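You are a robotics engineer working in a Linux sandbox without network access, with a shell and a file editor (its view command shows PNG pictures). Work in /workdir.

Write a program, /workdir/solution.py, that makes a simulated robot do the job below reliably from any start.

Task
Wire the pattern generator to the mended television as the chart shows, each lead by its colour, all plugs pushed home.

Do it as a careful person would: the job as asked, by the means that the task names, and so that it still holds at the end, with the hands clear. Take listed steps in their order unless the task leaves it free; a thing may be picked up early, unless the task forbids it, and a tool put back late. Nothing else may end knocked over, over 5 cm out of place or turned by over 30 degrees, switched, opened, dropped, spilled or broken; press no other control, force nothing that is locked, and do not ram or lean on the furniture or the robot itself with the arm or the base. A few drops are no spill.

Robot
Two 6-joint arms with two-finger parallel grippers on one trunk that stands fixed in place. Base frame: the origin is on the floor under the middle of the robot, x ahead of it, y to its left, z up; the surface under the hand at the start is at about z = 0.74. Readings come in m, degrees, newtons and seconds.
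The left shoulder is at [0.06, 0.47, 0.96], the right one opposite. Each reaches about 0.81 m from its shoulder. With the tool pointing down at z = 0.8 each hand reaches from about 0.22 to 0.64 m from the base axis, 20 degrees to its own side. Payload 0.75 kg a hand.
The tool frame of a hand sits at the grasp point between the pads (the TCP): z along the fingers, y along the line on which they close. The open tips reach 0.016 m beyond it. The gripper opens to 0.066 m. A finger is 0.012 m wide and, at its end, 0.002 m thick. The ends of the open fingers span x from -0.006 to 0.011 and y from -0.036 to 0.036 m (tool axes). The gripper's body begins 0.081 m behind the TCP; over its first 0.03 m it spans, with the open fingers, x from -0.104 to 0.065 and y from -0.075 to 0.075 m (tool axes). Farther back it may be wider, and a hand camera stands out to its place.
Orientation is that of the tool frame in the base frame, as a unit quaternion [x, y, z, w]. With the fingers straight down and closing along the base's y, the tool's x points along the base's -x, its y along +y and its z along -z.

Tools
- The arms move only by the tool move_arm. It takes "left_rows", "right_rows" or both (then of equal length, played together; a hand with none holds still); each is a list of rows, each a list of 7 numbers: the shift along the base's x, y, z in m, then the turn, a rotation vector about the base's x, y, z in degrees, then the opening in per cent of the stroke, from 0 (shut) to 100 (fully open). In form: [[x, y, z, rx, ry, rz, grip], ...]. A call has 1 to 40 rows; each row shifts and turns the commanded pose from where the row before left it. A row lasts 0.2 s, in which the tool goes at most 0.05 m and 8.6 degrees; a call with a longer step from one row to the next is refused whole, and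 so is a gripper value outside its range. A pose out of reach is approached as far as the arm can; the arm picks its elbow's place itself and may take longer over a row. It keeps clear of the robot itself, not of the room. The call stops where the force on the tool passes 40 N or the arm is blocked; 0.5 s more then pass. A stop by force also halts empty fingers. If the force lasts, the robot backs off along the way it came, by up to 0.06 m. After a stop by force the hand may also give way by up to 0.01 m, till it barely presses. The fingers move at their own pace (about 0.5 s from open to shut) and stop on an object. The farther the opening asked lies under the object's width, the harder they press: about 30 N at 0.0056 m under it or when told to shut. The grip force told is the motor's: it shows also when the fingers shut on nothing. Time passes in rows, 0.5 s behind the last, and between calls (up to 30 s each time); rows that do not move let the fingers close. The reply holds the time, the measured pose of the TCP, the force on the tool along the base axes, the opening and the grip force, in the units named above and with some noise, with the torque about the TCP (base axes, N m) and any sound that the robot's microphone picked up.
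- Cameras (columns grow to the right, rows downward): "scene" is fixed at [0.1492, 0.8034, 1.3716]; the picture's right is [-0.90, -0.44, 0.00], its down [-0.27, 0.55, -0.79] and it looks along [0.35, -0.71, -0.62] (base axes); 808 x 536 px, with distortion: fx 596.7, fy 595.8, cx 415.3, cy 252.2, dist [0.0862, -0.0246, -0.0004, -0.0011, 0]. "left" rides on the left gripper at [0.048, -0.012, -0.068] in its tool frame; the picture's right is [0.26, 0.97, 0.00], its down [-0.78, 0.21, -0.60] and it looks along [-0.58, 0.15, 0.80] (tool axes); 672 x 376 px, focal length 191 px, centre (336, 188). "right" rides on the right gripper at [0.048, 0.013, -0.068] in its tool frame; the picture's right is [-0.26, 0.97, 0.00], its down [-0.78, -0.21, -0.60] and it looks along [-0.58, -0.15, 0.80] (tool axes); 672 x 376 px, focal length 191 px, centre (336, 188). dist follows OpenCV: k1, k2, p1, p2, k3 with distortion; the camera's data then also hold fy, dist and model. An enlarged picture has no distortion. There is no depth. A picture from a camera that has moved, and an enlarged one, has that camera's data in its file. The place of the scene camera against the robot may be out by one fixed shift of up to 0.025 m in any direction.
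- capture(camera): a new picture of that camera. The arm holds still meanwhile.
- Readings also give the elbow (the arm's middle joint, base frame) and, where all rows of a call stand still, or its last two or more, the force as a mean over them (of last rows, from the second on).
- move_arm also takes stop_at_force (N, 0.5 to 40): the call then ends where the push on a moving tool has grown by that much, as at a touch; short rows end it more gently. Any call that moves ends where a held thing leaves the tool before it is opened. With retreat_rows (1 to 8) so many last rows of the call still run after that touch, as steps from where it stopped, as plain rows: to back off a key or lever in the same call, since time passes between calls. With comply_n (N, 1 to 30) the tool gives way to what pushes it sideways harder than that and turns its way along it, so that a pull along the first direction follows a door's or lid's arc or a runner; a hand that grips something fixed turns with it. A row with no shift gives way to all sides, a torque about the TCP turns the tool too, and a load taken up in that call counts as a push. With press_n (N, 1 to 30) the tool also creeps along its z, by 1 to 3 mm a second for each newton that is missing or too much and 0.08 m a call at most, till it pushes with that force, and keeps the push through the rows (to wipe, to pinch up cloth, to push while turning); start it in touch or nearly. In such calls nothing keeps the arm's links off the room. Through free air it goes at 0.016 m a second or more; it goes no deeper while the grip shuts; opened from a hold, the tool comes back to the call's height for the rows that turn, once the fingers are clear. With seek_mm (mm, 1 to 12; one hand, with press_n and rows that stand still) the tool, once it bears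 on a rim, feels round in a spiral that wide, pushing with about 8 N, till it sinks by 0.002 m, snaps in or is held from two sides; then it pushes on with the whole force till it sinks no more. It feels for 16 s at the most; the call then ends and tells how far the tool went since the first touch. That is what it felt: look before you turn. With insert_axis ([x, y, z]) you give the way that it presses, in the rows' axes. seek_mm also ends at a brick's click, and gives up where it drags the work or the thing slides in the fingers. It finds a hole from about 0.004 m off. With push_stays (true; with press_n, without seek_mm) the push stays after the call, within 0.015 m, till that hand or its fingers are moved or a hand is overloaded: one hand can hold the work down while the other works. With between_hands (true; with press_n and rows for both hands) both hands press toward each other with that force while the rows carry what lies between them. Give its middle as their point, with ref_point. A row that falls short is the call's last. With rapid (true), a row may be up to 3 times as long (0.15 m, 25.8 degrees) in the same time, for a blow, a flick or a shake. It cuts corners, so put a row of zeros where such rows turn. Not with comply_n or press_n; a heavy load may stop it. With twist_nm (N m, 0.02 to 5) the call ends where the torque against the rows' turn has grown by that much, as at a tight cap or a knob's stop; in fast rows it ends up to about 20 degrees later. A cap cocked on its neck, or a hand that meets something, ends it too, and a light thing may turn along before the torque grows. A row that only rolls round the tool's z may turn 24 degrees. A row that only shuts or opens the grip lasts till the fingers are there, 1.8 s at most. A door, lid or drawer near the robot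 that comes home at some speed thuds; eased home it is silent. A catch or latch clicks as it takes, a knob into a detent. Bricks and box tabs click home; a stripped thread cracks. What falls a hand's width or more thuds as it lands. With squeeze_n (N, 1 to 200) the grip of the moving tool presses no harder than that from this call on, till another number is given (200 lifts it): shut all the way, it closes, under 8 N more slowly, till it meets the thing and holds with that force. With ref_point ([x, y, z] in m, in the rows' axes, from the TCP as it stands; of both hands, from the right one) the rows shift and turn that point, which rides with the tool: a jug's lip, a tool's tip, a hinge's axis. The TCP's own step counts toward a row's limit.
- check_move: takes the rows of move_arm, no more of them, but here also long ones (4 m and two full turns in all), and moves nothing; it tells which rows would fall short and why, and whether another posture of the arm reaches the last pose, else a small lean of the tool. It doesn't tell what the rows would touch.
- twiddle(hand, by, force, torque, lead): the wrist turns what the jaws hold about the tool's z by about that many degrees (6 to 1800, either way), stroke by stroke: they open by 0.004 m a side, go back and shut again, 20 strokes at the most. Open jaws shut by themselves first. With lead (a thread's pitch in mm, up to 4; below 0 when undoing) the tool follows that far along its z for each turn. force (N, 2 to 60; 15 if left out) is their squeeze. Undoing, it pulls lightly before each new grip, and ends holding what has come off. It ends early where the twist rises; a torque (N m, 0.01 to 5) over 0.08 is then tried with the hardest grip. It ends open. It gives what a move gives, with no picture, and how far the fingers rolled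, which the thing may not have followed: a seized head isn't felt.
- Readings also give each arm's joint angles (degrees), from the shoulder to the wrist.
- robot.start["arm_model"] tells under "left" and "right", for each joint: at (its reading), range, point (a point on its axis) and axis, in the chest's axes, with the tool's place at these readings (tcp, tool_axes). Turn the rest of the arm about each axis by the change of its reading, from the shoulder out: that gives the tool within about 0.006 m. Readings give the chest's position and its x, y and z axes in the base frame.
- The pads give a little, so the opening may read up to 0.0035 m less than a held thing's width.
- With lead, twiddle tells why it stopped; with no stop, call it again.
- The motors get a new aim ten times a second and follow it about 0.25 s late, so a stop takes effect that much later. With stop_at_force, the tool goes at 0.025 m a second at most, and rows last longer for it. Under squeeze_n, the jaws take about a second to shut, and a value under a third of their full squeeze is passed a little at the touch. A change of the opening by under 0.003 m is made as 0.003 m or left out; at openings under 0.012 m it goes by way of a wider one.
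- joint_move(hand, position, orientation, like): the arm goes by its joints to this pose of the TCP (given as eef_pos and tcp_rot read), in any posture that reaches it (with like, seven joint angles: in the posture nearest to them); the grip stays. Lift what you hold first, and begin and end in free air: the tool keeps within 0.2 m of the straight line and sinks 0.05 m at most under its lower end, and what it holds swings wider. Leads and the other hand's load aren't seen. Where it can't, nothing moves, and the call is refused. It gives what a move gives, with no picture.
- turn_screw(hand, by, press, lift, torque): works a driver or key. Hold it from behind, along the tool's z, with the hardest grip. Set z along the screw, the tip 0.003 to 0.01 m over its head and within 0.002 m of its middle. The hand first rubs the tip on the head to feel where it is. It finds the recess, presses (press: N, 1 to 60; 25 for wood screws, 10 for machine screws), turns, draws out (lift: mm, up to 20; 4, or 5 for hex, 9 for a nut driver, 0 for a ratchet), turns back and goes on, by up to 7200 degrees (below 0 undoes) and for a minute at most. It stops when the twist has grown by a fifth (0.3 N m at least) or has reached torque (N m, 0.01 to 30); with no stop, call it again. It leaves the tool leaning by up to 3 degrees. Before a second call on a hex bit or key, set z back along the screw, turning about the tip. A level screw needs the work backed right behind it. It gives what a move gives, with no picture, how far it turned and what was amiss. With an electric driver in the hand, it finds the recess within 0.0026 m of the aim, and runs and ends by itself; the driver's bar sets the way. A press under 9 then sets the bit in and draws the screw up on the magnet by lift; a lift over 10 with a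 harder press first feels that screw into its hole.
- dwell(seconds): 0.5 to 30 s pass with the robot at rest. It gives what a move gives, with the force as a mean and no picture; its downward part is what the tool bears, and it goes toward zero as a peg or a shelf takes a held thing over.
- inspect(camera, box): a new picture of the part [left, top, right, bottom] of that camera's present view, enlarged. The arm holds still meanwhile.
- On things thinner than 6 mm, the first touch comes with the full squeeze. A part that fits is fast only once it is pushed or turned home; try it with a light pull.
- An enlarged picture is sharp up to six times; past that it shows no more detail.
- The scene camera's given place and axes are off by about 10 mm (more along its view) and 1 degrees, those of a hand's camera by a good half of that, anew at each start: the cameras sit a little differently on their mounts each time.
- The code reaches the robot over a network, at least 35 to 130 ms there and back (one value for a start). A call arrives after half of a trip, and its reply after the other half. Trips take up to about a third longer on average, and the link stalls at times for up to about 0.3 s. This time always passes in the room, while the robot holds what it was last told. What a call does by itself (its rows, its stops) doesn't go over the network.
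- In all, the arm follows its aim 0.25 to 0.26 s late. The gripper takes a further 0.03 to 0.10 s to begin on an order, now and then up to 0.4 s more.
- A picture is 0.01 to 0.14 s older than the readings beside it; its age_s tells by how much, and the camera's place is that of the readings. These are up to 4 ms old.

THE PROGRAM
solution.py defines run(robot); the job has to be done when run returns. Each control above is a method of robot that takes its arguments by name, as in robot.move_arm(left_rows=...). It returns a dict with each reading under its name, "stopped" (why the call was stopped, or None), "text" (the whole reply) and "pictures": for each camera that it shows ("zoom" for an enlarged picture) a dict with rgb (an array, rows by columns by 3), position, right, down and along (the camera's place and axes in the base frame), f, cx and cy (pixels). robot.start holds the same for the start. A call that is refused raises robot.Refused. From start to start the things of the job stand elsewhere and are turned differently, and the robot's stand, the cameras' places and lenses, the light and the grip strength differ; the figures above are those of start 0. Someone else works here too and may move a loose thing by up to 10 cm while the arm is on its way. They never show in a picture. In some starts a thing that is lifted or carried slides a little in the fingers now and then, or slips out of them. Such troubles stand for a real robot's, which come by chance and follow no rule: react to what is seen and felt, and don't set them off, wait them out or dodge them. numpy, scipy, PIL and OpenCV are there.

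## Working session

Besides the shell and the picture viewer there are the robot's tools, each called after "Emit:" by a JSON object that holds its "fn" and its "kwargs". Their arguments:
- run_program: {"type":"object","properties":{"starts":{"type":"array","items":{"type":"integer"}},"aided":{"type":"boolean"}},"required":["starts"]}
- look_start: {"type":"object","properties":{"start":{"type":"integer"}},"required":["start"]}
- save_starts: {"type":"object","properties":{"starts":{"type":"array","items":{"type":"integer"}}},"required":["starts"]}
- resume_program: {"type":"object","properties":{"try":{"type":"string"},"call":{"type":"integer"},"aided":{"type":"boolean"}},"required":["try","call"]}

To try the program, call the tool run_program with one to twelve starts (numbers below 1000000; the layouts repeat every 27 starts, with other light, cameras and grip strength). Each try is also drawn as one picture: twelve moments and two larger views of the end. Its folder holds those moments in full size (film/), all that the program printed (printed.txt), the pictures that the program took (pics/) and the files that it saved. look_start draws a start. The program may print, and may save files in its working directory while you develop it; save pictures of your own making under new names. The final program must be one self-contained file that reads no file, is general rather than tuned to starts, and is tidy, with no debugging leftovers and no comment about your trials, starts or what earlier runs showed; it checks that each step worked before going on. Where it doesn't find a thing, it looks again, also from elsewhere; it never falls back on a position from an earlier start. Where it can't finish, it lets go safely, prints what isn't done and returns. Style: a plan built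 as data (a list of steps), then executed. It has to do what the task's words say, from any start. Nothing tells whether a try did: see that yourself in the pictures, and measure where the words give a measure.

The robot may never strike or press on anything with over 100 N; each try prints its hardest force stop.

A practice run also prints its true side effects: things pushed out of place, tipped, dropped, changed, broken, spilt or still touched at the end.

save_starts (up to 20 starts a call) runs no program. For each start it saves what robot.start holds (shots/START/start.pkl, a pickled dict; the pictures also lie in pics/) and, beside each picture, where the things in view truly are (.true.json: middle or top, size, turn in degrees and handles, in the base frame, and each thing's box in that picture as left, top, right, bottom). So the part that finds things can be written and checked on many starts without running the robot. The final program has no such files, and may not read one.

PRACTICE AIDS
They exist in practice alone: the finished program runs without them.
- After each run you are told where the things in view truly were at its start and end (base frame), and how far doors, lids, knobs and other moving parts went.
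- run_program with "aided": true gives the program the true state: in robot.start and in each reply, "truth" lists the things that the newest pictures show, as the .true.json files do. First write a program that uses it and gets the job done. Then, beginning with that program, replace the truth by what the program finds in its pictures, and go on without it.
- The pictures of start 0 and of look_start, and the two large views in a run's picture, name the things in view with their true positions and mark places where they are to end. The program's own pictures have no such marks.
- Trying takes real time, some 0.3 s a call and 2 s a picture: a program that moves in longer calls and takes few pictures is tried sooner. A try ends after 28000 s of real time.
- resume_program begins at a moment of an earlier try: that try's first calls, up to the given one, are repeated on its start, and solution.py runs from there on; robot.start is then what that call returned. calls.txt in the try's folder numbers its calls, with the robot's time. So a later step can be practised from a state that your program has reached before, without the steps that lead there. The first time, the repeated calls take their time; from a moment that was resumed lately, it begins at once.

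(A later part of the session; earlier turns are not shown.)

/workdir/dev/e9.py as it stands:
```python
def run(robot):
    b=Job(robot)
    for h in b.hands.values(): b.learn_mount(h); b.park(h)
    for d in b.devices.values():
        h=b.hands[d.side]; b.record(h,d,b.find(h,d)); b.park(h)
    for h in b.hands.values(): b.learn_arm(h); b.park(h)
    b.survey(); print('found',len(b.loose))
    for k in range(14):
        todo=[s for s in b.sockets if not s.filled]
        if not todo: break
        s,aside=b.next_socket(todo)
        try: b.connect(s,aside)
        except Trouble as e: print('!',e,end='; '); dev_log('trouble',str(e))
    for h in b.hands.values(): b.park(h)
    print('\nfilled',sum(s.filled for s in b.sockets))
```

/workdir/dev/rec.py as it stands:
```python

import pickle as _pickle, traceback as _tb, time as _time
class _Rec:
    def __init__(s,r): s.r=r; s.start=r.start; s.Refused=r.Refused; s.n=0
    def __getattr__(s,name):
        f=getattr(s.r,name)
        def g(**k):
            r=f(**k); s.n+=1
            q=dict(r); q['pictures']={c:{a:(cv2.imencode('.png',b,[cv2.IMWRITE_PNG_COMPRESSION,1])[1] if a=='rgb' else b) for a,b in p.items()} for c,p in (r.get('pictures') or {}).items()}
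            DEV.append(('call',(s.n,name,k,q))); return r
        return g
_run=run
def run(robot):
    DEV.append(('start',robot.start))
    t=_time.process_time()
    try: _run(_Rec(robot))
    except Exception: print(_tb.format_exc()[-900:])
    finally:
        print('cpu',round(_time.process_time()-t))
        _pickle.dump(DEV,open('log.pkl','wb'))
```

View /tmp/o.png

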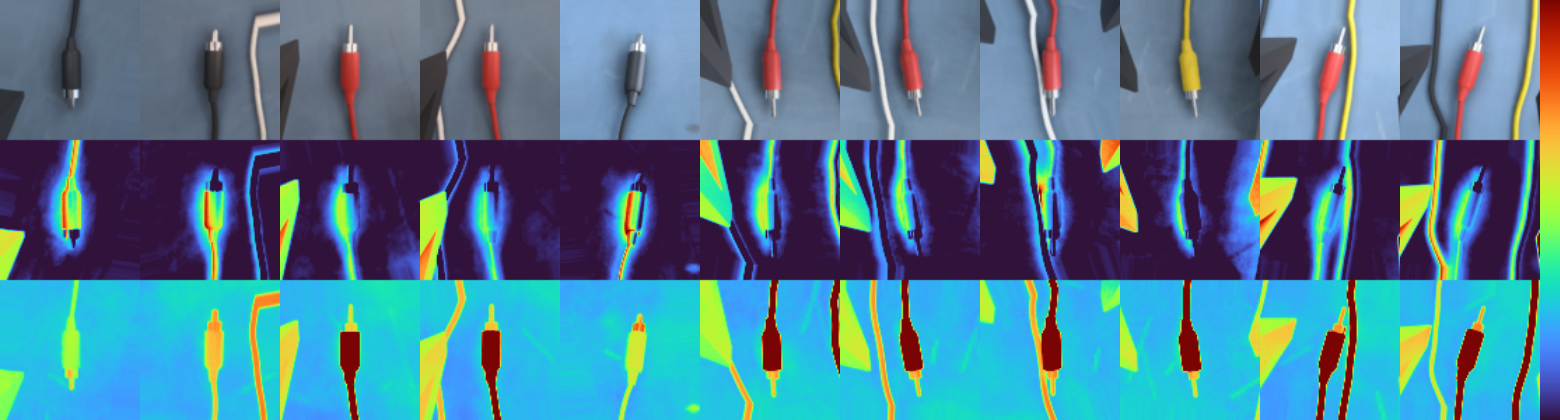

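```bash
cd /workdir/dev; ls -la; wc -l head.py v_*.py e9.py rec.py; cat mk.sh; cat head.py v_core.py
```

```text
total 288
drwxr-xr-x 2 agent agent  4096 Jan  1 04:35 .
drwxr-xr-x 7 agent agent  4096 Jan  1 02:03 ..
-rw-r--r-- 1 agent agent  1236 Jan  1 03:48 an10.py
-rw-r--r-- 1 agent agent   821 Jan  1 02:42 an7.py
-rw-r--r-- 1 agent agent  1118 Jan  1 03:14 an8.py
-rw-r--r-- 1 agent agent   894 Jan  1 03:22 an9.py
-rw-r--r-- 1 agent agent  1575 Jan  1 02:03 e1.py
-rw-r--r-- 1 agent agent  1823 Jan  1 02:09 e2.py
-rw-r--r-- 1 agent agent  2019 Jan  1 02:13 e3.py
-rw-r--r-- 1 agent agent  1531 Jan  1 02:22 e4.py
-rw-r--r-- 1 agent agent   624 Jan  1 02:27 e5.py
-rw-r--r-- 1 agent agent   942 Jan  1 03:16 e6.py
-rw-r--r-- 1 agent agent  4139 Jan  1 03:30 e7.py
-rw-r--r-- 1 agent agent   924 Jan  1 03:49 e8.py
-rw-r--r-- 1 agent agent   635 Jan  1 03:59 e9.py
-rw-r--r-- 1 agent agent  1018 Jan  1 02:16 fit_fing.py
-rw-r--r-- 1 agent agent  1286 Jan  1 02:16 fit_fing2.py
-rw-r--r-- 1 agent agent  2772 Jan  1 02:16 fit_fing3.py
-rw-r--r-- 1 agent agent  2071 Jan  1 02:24 fit_kin0.py
-rw-r--r-- 1 agent agent  1091 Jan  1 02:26 fit_kin1.py
-rw-r--r-- 1 agent agent  2226 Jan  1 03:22 fit_kin2.py
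-rw-r--r-- 1 agent agent  1186 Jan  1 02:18 fit_pan0.py
-rw-r--r-- 1 agent agent  1764 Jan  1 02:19 fit_pan1.py
-rw-r--r-- 1 agent agent  2439 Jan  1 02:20 fit_pan2.py
-rw-r--r-- 1 agent agent  3275 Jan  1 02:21 fit_plug.py
-rw-r--r-- 1 agent agent  1099 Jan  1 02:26 fric.py
-rw-r--r-- 1 agent agent   588 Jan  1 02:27 fric2.py
-rw-r--r-- 1 agent agent   186 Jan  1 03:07 head.py
-rw-r--r-- 1 agent agent  1209 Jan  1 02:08 kin.py
-rw-r--r-- 1 agent agent  1200 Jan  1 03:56 lay.py
-rw-r--r-- 1 agent agent   175 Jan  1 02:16 ld.py
-rw-r--r-- 1 agent agent  2385 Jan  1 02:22 lib0.py
-rwxr-xr-x 1 agent agent   288 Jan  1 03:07 mk.sh
-rw-r--r-- 1 agent agent   509 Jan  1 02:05 mont.py
-rw-r--r-- 1 agent agent   801 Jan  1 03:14 plot.py
-rw-r--r-- 1 agent agent   797 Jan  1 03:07 rec.py
-rw-r--r-- 1 agent agent  1355 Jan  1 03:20 replay.py
-rw-r--r-- 1 agent agent   707 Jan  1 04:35 shc.py
-rw-r--r-- 1 agent agent  1048 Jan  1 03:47 shw.py
-rw-r--r-- 1 agent agent   350 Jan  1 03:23 sv.py
-rw-r--r-- 1 agent agent   714 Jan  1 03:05 t_arm.py
-rw-r--r-- 1 agent agent   634 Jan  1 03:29 t_chart.py
-rw-r--r-- 1 agent agent  1447 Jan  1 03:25 t_det.py
-rw-r--r-- 1 agent agent   807 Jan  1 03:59 t_plan.py
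-rw-r--r-- 1 agent agent   972 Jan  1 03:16 t_vp.py
-rw-r--r-- 1 agent agent  1705 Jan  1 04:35 tr.py
-rw-r--r-- 1 agent agent  1937 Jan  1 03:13 util.py
-rw-r--r-- 1 agent agent 12550 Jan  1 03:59 v_arm.py
-rw-r--r-- 1 agent agent 14183 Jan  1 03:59 v_bench.py
-rw-r--r-- 1 agent agent  8572 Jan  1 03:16 v_core.py
-rw-r--r-- 1 agent agent  3675 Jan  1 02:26 v_hand.py
-rw-r--r-- 1 agent agent 25754 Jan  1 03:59 v_job.py
-rw-r--r-- 1 agent agent  6753 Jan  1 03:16 v_panel.py
-rw-r--r-- 1 agent agent 10647 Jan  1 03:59 v_plug.py
   11 head.py
  275 v_arm.py
  296 v_bench.py
  201 v_core.py
   79 v_hand.py
  498 v_job.py
  125 v_panel.py
  189 v_plug.py
   15 e9.py
   20 rec.py
 1709 total
#!/bin/bash
cd /workdir/dev
P="head.py v_core.py v_panel.py v_hand.py v_arm.py v_bench.py"
for f in v_plug.py v_job.py; do [ -f $f ] && P="$P $f"; done
(for f in $P "$@" rec.py; do cat $f; echo; echo; done) > ../solution.py
python -c "import ast;ast.parse(open('../solution.py').read())"
import cv2
import numpy as np
from scipy.optimize import least_squares
from scipy.spatial.transform import Rotation


def dev_log(*a):  #D
    DEV.append(("note", a))  #D


DEV = []  #D
# ---------------------------------------------------------------- geometry

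def rot(axis, degrees):
    return Rotation.from_euler(axis, degrees, degrees=True).as_matrix()


def turn(vector):
    return cv2.Rodrigues(np.array(vector, float))[0]


def rotvec(matrix):
    return Rotation.from_matrix(matrix).as_rotvec()


def unit(v):
    return v / np.maximum(np.linalg.norm(v, axis=-1, keepdims=True), 1e-12)


def frame(axes=None, origin=(0, 0, 0)):
    T = np.eye(4)
    T[:3, :3] = np.eye(3) if axes is None else axes
    T[:3, 3] = origin
    return T


def inv(T):
    return frame(T[:3, :3].T, -T[:3, :3].T @ T[:3, 3])


def apply(T, points):
    return np.asarray(points, float) @ T[:3, :3].T + T[:3, 3]


def nudge(T, change):
    """T shifted (m) and turned (rad) in its own axes."""
    return T @ frame(turn(change[3:]), change[:3])


def gap(a, b):
    """The shift and the turn, in the outer axes, that lead from pose a to pose b."""
    return np.concatenate([b[:3, 3] - a[:3, 3], rotvec(b[:3, :3] @ a[:3, :3].T)])


def moved_by(T, way):
    """T shifted, and perhaps turned about its own origin, in the outer axes."""
    axes = T[:3, :3] if len(way) == 3 else turn(way[3:]) @ T[:3, :3]
    return frame(axes, T[:3, 3] + way[:3])


def heading_of(T):
    return np.degrees(np.arctan2(T[1, 0], T[0, 0]))


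# ---------------------------------------------------------------- pictures

class View:
    """One picture. Points are given in the camera's axes: right, down, along."""

    def __init__(self, picture):
        self.rgb = np.ascontiguousarray(picture["rgb"][..., :3])
        self.f = float(picture["f"])
        self.centre = np.array([picture["cx"], picture["cy"]], float) - 0.5
        self.size = np.array(self.rgb.shape[1::-1])
        self.image = self.rgb.astype(np.float32)
        self.tone = np.sqrt(self.image + 4)
        self._slopes, self._free = {}, None
        self.visible = lambda points: points[..., 2] > 0.01

    def project(self, points):
        return self.centre + self.f * points[..., :2] / np.maximum(points[..., 2:], 1e-3)

    def rays(self, pixels):
        flat = (np.asarray(pixels, float) - self.centre) / self.f
        return np.concatenate([flat, np.ones(flat.shape[:-1] + (1,))], -1)

    def inside(self, pixels, margin=2):
        return np.all((pixels >= margin) & (pixels < self.size - 1 - margin), -1)

    @staticmethod
    def sample(image, pixels):
        flat = np.asarray(pixels, np.float32).reshape(-1, 2)
        padded = np.zeros((-(-max(len(flat), 1) // 512) * 512, 2), np.float32)
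        padded[:len(flat)] = flat
        got = cv2.remap(image, padded.reshape(-1, 512, 2), None, cv2.INTER_LINEAR,
                        borderMode=cv2.BORDER_REPLICATE)
        return got.reshape((-1,) + image.shape[2:])[:len(flat)].reshape(
            pixels.shape[:-1] + image.shape[2:])

    def free(self):
        """A mask of the pixels that look past the hand."""
        if self._free is None:
            w, h = self.size
            pixels = np.dstack(np.meshgrid(np.arange(1.5, w, 4), np.arange(1.5, h, 4)))
            coarse = self.visible(0.3 * self.rays(pixels)).astype(np.float32)
            self._free = cv2.resize(cv2.erode(coarse, np.ones((3, 3))), (w, h))
        return self._free

    def flat(self, plane, shape, image):
        """The image on a grid whose pixel (column, row, 1) lies at plane @ that, and what is seen of it."""
        lens = np.array([[self.f, 0, self.centre[0]], [0, self.f, self.centre[1]], [0, 0, 1]])
        flags = cv2.INTER_LINEAR | cv2.WARP_INVERSE_MAP
        size = (int(shape[1]), int(shape[0]))
        ahead = np.add.outer(plane[2, 1] * np.arange(size[1]), plane[2, 0] * np.arange(size[0])) > -plane[2, 2]
        seen = cv2.warpPerspective(self.free(), lens @ plane, size, flags=flags) > 0.99
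        return (cv2.warpPerspective(image, lens @ plane, size, flags=flags, borderMode=cv2.BORDER_REPLICATE),
                (seen & ahead).astype(np.float32))

    def edge_strength(self, pixels, normals, blur, half=0.25):
        """0 to 1: how clearly an edge with these normals runs through these pixels."""
        if blur not in self._slopes:
            smooth = cv2.GaussianBlur(self.tone, (0, 0), blur)
            gx = cv2.Sobel(smooth, -1, 1, 0) * (blur / 8)
            gy = cv2.Sobel(smooth, -1, 0, 1) * (blur / 8)
            self._slopes[blur] = np.dstack([(gx * gx - gy * gy).sum(2), 2 * (gx * gy).sum(2),
                                            (gx * gx + gy * gy).sum(2)])
        g = self.sample(self._slopes[blur], pixels)
        nx, ny = normals[..., 0], normals[..., 1]
        across = np.maximum(g[..., 0] * (nx * nx - ny * ny) + g[..., 1] * 2 * nx * ny, 0)
        size = np.sqrt(g[..., 2])
        return (across / (g[..., 2] + 1e-6)) ** 2 * size / (size + half) * self.inside(pixels)

    def find_edges(self, pixels, normals, reach):
        """Offset along each normal to the clearest edge near by, and that edge's strength."""
        steps = np.arange(-int(reach) - 2, int(reach) + 3, 0.5)
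        line = pixels[:, None] + normals[:, None] * steps[:, None]
        side = normals[:, None, ::-1] * [1, -1]
        profile = sum(self.sample(self.image, line + side * k) for k in (-1, 0, 1)) / 3
        slope = np.linalg.norm(profile[:, 4:] - profile[:, :-4], axis=-1)
        level = np.sqrt((profile[:, 4:] + profile[:, :-4]).mean(-1) / 2 + 10)
        steps = steps[2:-2]
        peak = (slope[:, 1:-1] >= slope[:, :-2]) & (slope[:, 1:-1] > slope[:, 2:])
        strength = slope / level
        liking = strength / (strength + 2) * np.exp(-0.5 * (steps / (0.7 * reach)) ** 2)
        best = (liking[:, 1:-1] * peak).argmax(1) + 1
        rows = np.arange(len(pixels))
        a, b, c = (slope[rows, best + k] for k in (-1, 0, 1))
        fine = np.clip(0.5 * (a - c) / np.minimum(a - 2 * b + c, -1e-6), -1, 1)
        return steps[best] + 0.5 * fine, strength[rows, best] * peak[rows, best - 1]


def outline_in(view, points, tangents):
    """Pixels and picture normals of an outline given by points and tangents."""
    pixels = view.project(points)
    along = unit(view.project(points + 1e-4 * tangents) - pixels)
    return pixels, along[..., ::-1] * [1, -1]


def fit_outline(views, outline, start, prior, reaches, visible=None):
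    """Fit the parameters of outline(x) -> (points, tangents) to the edges in the views.

    prior(x) gives residuals in standard deviations. Returns the parameters and, for each
    view and outline point, 1 where an edge was met, 0 where not and nan where it is hidden.
    """
    x = np.array(start, float)
    for reach in reaches:
        points, tangents = outline(x)
        free = points[:, 2] > 0.01
        if visible is not None:
            free &= visible(points)
        found = []
        for view in views:
            pixels, normals = outline_in(view, points, tangents)
            offset, strength = view.find_edges(pixels, normals, reach)
            seen = free & view.inside(pixels)
            weight = seen * (strength > 0.45) * strength / (strength + 1)
            found.append((pixels + normals * offset[:, None], normals, weight, seen))

        def misses(x):
            points = outline(x)[0]
            return np.concatenate([((view.project(points) - target) * normals).sum(1)
                                   for view, (target, normals, _, _) in zip(views, found)])

        weights = np.concatenate([f[2] for f in found])
        scale = max(0.5, reach / 4)
        steps = 1e-5 * np.eye(len(x))
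        miss, pull = misses(x), prior(x)
        J = np.stack([(misses(x + s) - miss) / 1e-5 for s in steps], 1)
        P = np.stack([(prior(x + s) - pull) / 1e-5 for s in steps], 1)
        move = np.zeros(len(x))
        for _ in range(8):
            w = weights / (1 + ((miss + J @ move) / scale) ** 2) / (2 * scale) ** 2
            move = -np.linalg.solve((J.T * w) @ J + P.T @ P, (J.T * w) @ miss + P.T @ pull)
        x = x + move
    met = (np.abs(misses(x)) < 1.2) & (weights > 0)
    seen = np.concatenate([f[3] for f in found])
    return x, np.where(seen, met, np.nan).reshape(len(views), -1)


def share(met):
    """Share of the visible outline points that met an edge."""
    return np.nansum(met) / max(np.isfinite(met).sum(), 1)


def segment(a, b, count):
    a, b = np.array(a, float), np.array(b, float)
    share_along = (np.arange(count)[:, None] + 0.5) / count
    return a + (b - a) * share_along, np.tile(unit(b - a), (count, 1))


def joined(parts):
    return tuple(np.concatenate(column) for column in zip(*parts))
```

```bash
cd /workdir/dev; cat v_arm.py v_hand.py
```

```text
# ---------------------------------------------------------------- arms

JOINTS = [0, 1, 3, 4, 5, 6]
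FINGERS = frame(origin=(0.0025, 0, 0.0005))
PLAY = np.radians([0.1, 0.75, 0.33, 0.13, 0.13, 0.1])
ROW_SHIFT, ROW_TURN = 0.03, np.radians(6.5)


class Trouble(Exception):
    """A step did not work out."""


class Arm:
    """Kinematics of one arm. Angles are in radians; poses are those of the fingers."""

    def __init__(self, model, chest):
        self.at = np.radians(model["at"])[JOINTS]
        self.points = apply(chest, np.array(model["point"])[JOINTS])
        self.axes = unit(np.array(model["axis"], float)[JOINTS] @ chest[:3, :3].T)
        self.tip = chest @ frame(turn(rotvec(np.array(model["tool_axes"]).T)), model["tcp"]) @ FINGERS
        self.low, self.high = (np.radians(model["range"])[JOINTS] + [0.1, -0.1]).T
        self.low[2:5] = np.maximum(self.low[2:5], np.radians([22, -125, 16]))
        self.high[3] = np.radians(125)
        self.twist = np.zeros((6, 4, 4))
        self.twist[:, :3, :3] = np.cross(np.eye(3), self.axes[:, None])
        self.twist[:, :3, 3] = np.cross(self.points, self.axes)
        self.square = self.twist @ self.twist

    def links(self, q):
        angle = (q - self.at)[:, None, None]
        links = np.eye(4) + np.sin(angle) * self.twist + (1 - np.cos(angle)) * self.square
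        for j in range(1, 6):
            links[j] = links[j - 1] @ links[j]
        return links

    def pose(self, q):
        return self.links(q)[5] @ self.tip

    def spread(self, q):
        """The pose, a point on each joint's axis, and the Jacobian."""
        links = self.links(q)
        pose = links[5] @ self.tip
        axes = np.einsum("jab,jb->ja", links[:, :3, :3], self.axes)
        points = np.einsum("jab,jb->ja", links[:, :3, :3], self.points) + links[:, :3, 3]
        return pose, points, np.vstack([np.cross(axes, pose[:3, 3] - points).T, axes.T])

    def nearest(self, pose, q, rounds=25):
        """Angles for the pose, found from q on, and whether they reach it."""
        weights = np.array([1, 1, 1, 0.2, 0.2, 0.2])
        for _ in range(rounds):
            now, _, J = self.spread(q)
            miss = gap(now, pose) * weights
            if miss @ miss < 1e-10:
                return q, True
            J = J * weights[:, None]
            step = np.linalg.solve(J.T @ J + 1e-5 * np.eye(6), J.T @ miss)
            q = q + step * min(1, 0.5 / np.abs(step).max())
        return q, False

    def solve(self, pose, near=None):
        """Angles for the pose in the everyday posture, well inside the ranges, or None."""
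        if near is None:
            out = apply(pose, (0, 0, -0.2)) - self.points[1]
            swing = -np.arctan2(out[1], out[0])
            near = np.array([swing, 0.4, 1.4, 0, 1.0, 0])
            near[5] = rotvec(self.pose(near)[:3, :3].T @ pose[:3, :3])[2] * -1
        q, reached = self.nearest(pose, near)
        if q[4] < 0:
            q = q * [1, 1, 1, 1, -1, 1] + [0, 0, 0, np.pi, 0, np.pi]
        q = (q + np.pi) % (2 * np.pi) - np.pi
        return q if reached and np.all((q > self.low) & (q < self.high)) else None


class Hand:
    """One arm with its gripper and camera. Its angles are the motors' plus learnt offsets."""

    def __init__(self, robot, side):
        self.robot, self.side = robot, side
        self.sign = 1 if side == "left" else -1
        start = robot.start
        chest = frame(np.array(start["chest axes"], float).T, start["chest position"])
        self.arm = Arm(start["arm_model"][side], chest)
        self.offsets, self.lag, self.owed = np.zeros(6), np.zeros(6), np.zeros(6)
        self.mount = nominal_mount(side)
        self.opening, self.heard = STROKE, ""
        self.note(robot.dwell(seconds=1.0))
        picture = robot.capture(camera=side)["pictures"][side]
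        self.lens = View(picture)
        self.told_mount = inv(self.arm.pose(self.motors)) @ camera_of(picture)

    def note(self, reply):
        def read(name):
            return np.array(reply[f"{self.side}_{name}"], float)

        told = frame(Rotation.from_quat(read("tcp_rot")).as_matrix(), read("eef_pos")) @ FINGERS
        self.motors = self.arm.nearest(told, np.radians(read("joint angles"))[JOINTS], 3)[0]
        self.width, self.force = float(read("grip_width")), read("ft_force")

    @property
    def q(self):
        return self.motors + self.offsets

    @property
    def pose(self):
        return self.arm.pose(self.q)

    def camera(self, view=None):
        """The camera's frame now, or when it took the view."""
        return self.arm.pose((view or self).motors + self.offsets) @ self.mount

    # -- pictures

    def look(self, points=None, margin=0.0):
        """The whole picture, or the part of it around these points, enlarged."""
        if points is None:
            picture = self.robot.capture(camera=self.side)["pictures"][self.side]
        else:
            near = apply(inv(self.camera()), points)
            near[:, 2] = np.maximum(near[:, 2], 0.02)
            pixels, rim = self.lens.project(near), margin * self.lens.f / near[:, 2:]
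            size = self.lens.size
            low, high = np.clip((pixels - rim).min(0), 0, size), np.clip((pixels + rim).max(0), 0, size)
            half = size / 2 * np.clip(((high - low) / size).max(), 1 / 6, 1)
            middle = np.clip((low + high) / 2, half, size - half)
            box = [int(round(v)) for v in np.r_[middle - half, middle + half]]
            picture = self.robot.inspect(camera=self.side, box=box)["pictures"]["zoom"]
        view = View(picture)
        self.motors = self.arm.nearest(camera_of(picture) @ inv(self.told_mount), self.motors, 3)[0]
        view.motors = self.motors
        view.visible = past_fingers(self.mount, self.width)
        return view

    # -- moves

    def send(self, rows, **options):
        rows = [[*map(float, row), 100 * self.opening / STROKE] for row in rows]
        reply = self.robot.move_arm(**{f"{self.side}_rows": rows}, **options)
        self.note(reply)
        self.heard += str(reply.get("heard") or "")
        return reply

    def grip(self, opening, **options):
        self.opening = float(np.clip(opening, 0, STROKE))
        self.send(np.zeros((2, 6)), **options)

    def command(self, aims, rest=2, **options):
        """Lead the motors' aim, which lies self.lag off their angles, through these angles."""
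        poses = [self.arm.pose(q - self.offsets) @ inv(FINGERS) for q in [self.q + self.lag, *aims]]
        rows = []
        for a, b in zip(poses, poses[1:]):
            step = gap(a, b)
            parts = int(max(np.linalg.norm(step[:3]) / 0.049, np.linalg.norm(step[3:]) / 0.148)) + 1
            rows += [np.r_[step[:3], np.degrees(step[3:])] / parts] * parts
        rows += [np.zeros(6)] * rest
        for first in range(0, len(rows), 40):
            if self.send(rows[first:first + 40], **options)["stopped"]:
                self.lag = np.zeros(6)
                return False
        return True

    def follow(self, path, **options):
        """Run through these angles, leading each joint by its friction. True unless stopped."""
        aims, lag = [], self.lag
        for before, target in zip([self.q, *path], path):
            lag = np.clip(lag + 4 * (target - before), -PLAY, PLAY)
            aims.append(target + lag)
        if not self.command(aims, **options):
            return False
        self.lag = lag
        return True

    def creep(self, pose, point, axis):
        """One small step of this point of the hand toward where the pose has it.

        A miss along the axis counts least, and the heavy joints are spared a turn back.
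        """
        now, _, J = self.arm.spread(self.q)
        J[:3] += np.cross(J[3:].T, now[:3, :3] @ point).T
        weights = np.diag([1, 1, 1, 0.03, 0.03, 0.03])
        weights[:3, :3] -= 0.7 * np.outer(axis, axis)
        miss = weights @ np.r_[apply(pose, point) - apply(now, point), 0.7 * gap(now, pose)[3:]]
        choices = []
        for held in ([], [1], [2], [1, 2]):
            moving = weights @ J
            moving[:, held] = 0
            step = np.linalg.solve(moving.T @ moving + np.diag([1, 1, 1, 8, 8, 2]) * 1e-4, moving.T @ miss)
            slack = (PLAY - np.sign(step) * self.lag) * (step != 0) * np.linalg.norm(J[:3], axis=0)
            choices.append((np.sum((moving @ step - miss) ** 2) + np.sum((0.2 * slack[1:3]) ** 2), step))
        step = min(choices, key=lambda choice: choice[0])[1]
        lag = self.lag + np.clip(np.abs(step) / np.radians(0.15), 0, 1) * (np.sign(step) * PLAY - self.lag)
        target = self.q + step
        if not self.command([target + lag], rest=1):
            return False
        self.lag, self.owed = lag, self.owed + target - self.q
        return True

    def line(self, pose, start=None, stride=ROW_SHIFT):
        """Angles along the straight way to the pose, or None where the arm can't keep to it."""
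        q = self.q if start is None else start
        begin = self.arm.pose(q)
        way = gap(begin, pose)
        count = int(max(np.linalg.norm(way[:3]) / stride, np.linalg.norm(way[3:]) / ROW_TURN)) + 1
        path = []
        for part in np.arange(1, count + 1) / count:
            after, reached = self.arm.nearest(moved_by(begin, way * part), q)
            if not reached or np.abs(after - q).max() > 0.6:
                return None
            path.append(after)
            q = after
        return path

    def swing(self, start, end, stride=ROW_SHIFT):
        """Angles along the even turn of all joints from start to end."""
        poses = [self.arm.pose(start + (end - start) * part) for part in np.linspace(0, 1, 5)]
        steps = np.array([gap(a, b) for a, b in zip(poses, poses[1:])])
        count = int(4 * max(np.linalg.norm(steps[:, :3], axis=1).max() / stride,
                            np.linalg.norm(steps[:, 3:], axis=1).max() / ROW_TURN)) + 1
        return [start + (end - start) * k / count for k in range(1, count + 1)]

    def slide(self, pose, stride=ROW_SHIFT, **options):
        path = self.line(pose, stride=stride)
        if path is None:
            raise Trouble("the arm can't keep to the straight way")
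        return self.follow(path, **options)


def camera_of(picture):
    axes = np.array([picture[name] for name in ("right", "down", "along")], float).T
    return frame(turn(rotvec(axes)), picture["position"])


def reaching(point, heading, tilt, roll=0):
    """Fingers at the point, tilted toward the heading, with the camera on that side."""
    return frame(rot("z", heading) @ rot("x", roll) @ rot("y", -tilt) @ np.diag([1, -1, -1]), point)


# ---------------------------------------------------------------- room to move

def grid_of(*axes):
    return np.stack(np.meshgrid(*axes, indexing="ij"), -1).reshape(-1, len(axes)).astype(float)


BODY_BALLS = np.vstack([
    [(0.05, 0, -0.07, 0.022), (0.04, 0, -0.1, 0.024), (-0.055, 0, -0.11, 0.024),
     (0, 0, -0.13, 0.042), (0, 0, -0.17, 0.04), (0, 0, -0.205, 0.042)],
    grid_of([-0.088], [-0.011, 0.011], [-0.099, -0.118], [0.022]),
    grid_of([-0.03, 0.03], np.linspace(-0.072, 0.072, 7), [-0.085, -0.114], [0.005]),
    grid_of([0], [-0.072, -0.045, 0.045, 0.072], [-0.085, -0.114], [0.005])])


def hand_balls(width):
    """Balls (x, y, z, radius) on the hand's outer edges, in the fingers' axes; its body's first."""
    back, s, edge = grid_of([0.002, 0.012, 0.024, 0.038, 0.053, 0.075], [-1, 1], [-1, 1]).T
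    x = edge * (TIP_HALF + np.where(edge > 0, FRONT_SLOPE, REAR_SLOPE) * back - 0.002)
    y = s * (width / 2 + OUTER_SLOPE * np.minimum(back, 0.056))
    return np.vstack([BODY_BALLS, np.c_[x, y, TIP_Z - back, np.full(len(x), 0.0025)]])


def arm_balls(hand, q, width, extra=()):
    """The balls of hand and forearm in the room."""
    pose, points, _ = hand.arm.spread(q)
    own = np.vstack([hand_balls(width), np.reshape(extra, (-1, 4))])
    forearm = points[4] + (points[3] - points[4]) * np.arange(1, 5)[:, None] / 2
    return np.vstack([np.c_[apply(pose, own[:, :3]), own[:, 3]], np.c_[forearm, [0.04] * 4]])


def room_left(balls, boxes):
    """Least distance between the balls and the boxes (pose, low corner, high corner)."""
    least = np.inf
    for pose, low, high in boxes:
        inside = (balls[:, :3] - pose[:3, 3]) @ pose[:3, :3]
        out = np.maximum(low - inside, inside - high)
        away = np.linalg.norm(np.maximum(out, 0), axis=1) + np.minimum(out.max(1), 0)
        least = min(least, (away - balls[:, 3]).min())
    return least
# ---------------------------------------------------------------- the hand's own shape

STROKE = 0.066
TIP_Z, TIP_HALF, TIP_THICK = 0.016, 0.00492, 0.00195
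FRONT_SLOPE, REAR_SLOPE, OUTER_SLOPE, INNER_SLOPE = 0.203, 0.36, 0.436, 0.10


def nominal_mount(side):
    """The hand camera's frame in the fingers' axes as the data sheet has it."""
    s = 1 if side == "left" else -1
    along = unit(np.array([-0.5767, 0.1533 * s, 0.8024]))
    right = np.array([0.2567 * s, 0.9665, 0])
    right = unit(right - along * (right @ along))
    return frame(np.stack([right, np.cross(along, right), along], 1), (0.0475, -0.0125 * s, -0.0675))


def finger_outline(width):
    """Outline of the open fingers as the hand camera sees it, in the fingers' axes."""
    parts = []
    for s in (-1, 1):
        tip = np.array([0, s * width / 2, TIP_Z])
        rear, front = tip - [TIP_HALF, 0, 0], tip + [TIP_HALF, s * TIP_THICK, 0]
        parts += [segment(tip + [0.9 * TIP_HALF, 0, 0], tip - [0.9 * TIP_HALF, 0, 0], 16),
                  segment(rear, rear + 0.05 * np.array([-REAR_SLOPE, s * INNER_SLOPE, -1]), 30),
                  segment(front, front + 0.035 * np.array([FRONT_SLOPE, s * OUTER_SLOPE, -1]), 30)]
    return joined(parts)


def fit_mount(side, views, width):
    """Where the camera truly sits against its fingers, and the share of edges met."""
    nominal = nominal_mount(side)
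    points, tangents = finger_outline(width)

    def mount(x):
        return frame(origin=x[:3]) @ nominal @ frame(turn(x[3:]))

    def outline(x):
        T = inv(mount(x))
        return apply(T, points), tangents @ T[:3, :3].T

    steps = np.arange(-0.024, 0.0241, 0.0012)
    shifts = np.stack(np.meshgrid(steps, steps, steps), -1).reshape(-1, 3)
    P, t = outline(np.zeros(6))
    moved = P[::4] - (shifts @ nominal[:3, :3])[:, None]
    score = views[0].edge_strength(*outline_in(views[0], moved, t[::4]), blur=1.5).mean(1)
    spread = np.array([0.007, 0.007, 0.007, 0.005, 0.005, 0.005])
    fits = []
    for k in np.argsort(-score)[:4]:
        x, _ = fit_outline(views[:1], outline, np.r_[shifts[k], 0, 0, 0], lambda x: x / spread, (4, 3, 2))
        x, met = fit_outline(views, outline, x, lambda x: x / spread, (4, 3, 2, 2))
        fits.append((mount(x), share(met)))
    return max(fits, key=lambda f: f[1])


def past_fingers(mount, width, margin=0.0008):
    """A test for points in the camera's axes: true where no finger stands before them."""
    solids = []
    for s in (-1, 1):
        for low, high, front, rear, outer in (
                (-0.036, TIP_Z, (TIP_HALF, FRONT_SLOPE), (TIP_HALF, REAR_SLOPE), (TIP_THICK, OUTER_SLOPE)),
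                (-0.09, -0.034, (0.0205, 0), (0.028, 0), (0.0245, 0))):
            normals = np.array([[0, 0, 1], [0, 0, -1], [1, 0, front[1]], [-1, 0, rear[1]],
                                [0, s, outer[1]], [0, -s, -INNER_SLOPE]])
            limits = np.array([high, -low, front[0] + front[1] * TIP_Z, rear[0] + rear[1] * TIP_Z,
                               width / 2 + outer[0] + outer[1] * TIP_Z,
                               -width / 2 - INNER_SLOPE * TIP_Z]) + margin
            solids.append((normals @ mount[:3, :3], limits - normals @ mount[:3, 3]))

    def visible(points):
        clear = points[..., 2] > 0.01
        for normals, room in solids:
            rate = (points @ normals.T).astype(np.float32)
            reach = room.astype(np.float32) / np.where(np.abs(rate) < 1e-9, 1e-9, rate)
            enter = np.where(rate < 0, reach, 0).max(-1)
            leave = np.where(rate >= 0, reach, 1).min(-1)
            clear &= enter >= np.minimum(leave, 1)
        return clear

    return visible
```

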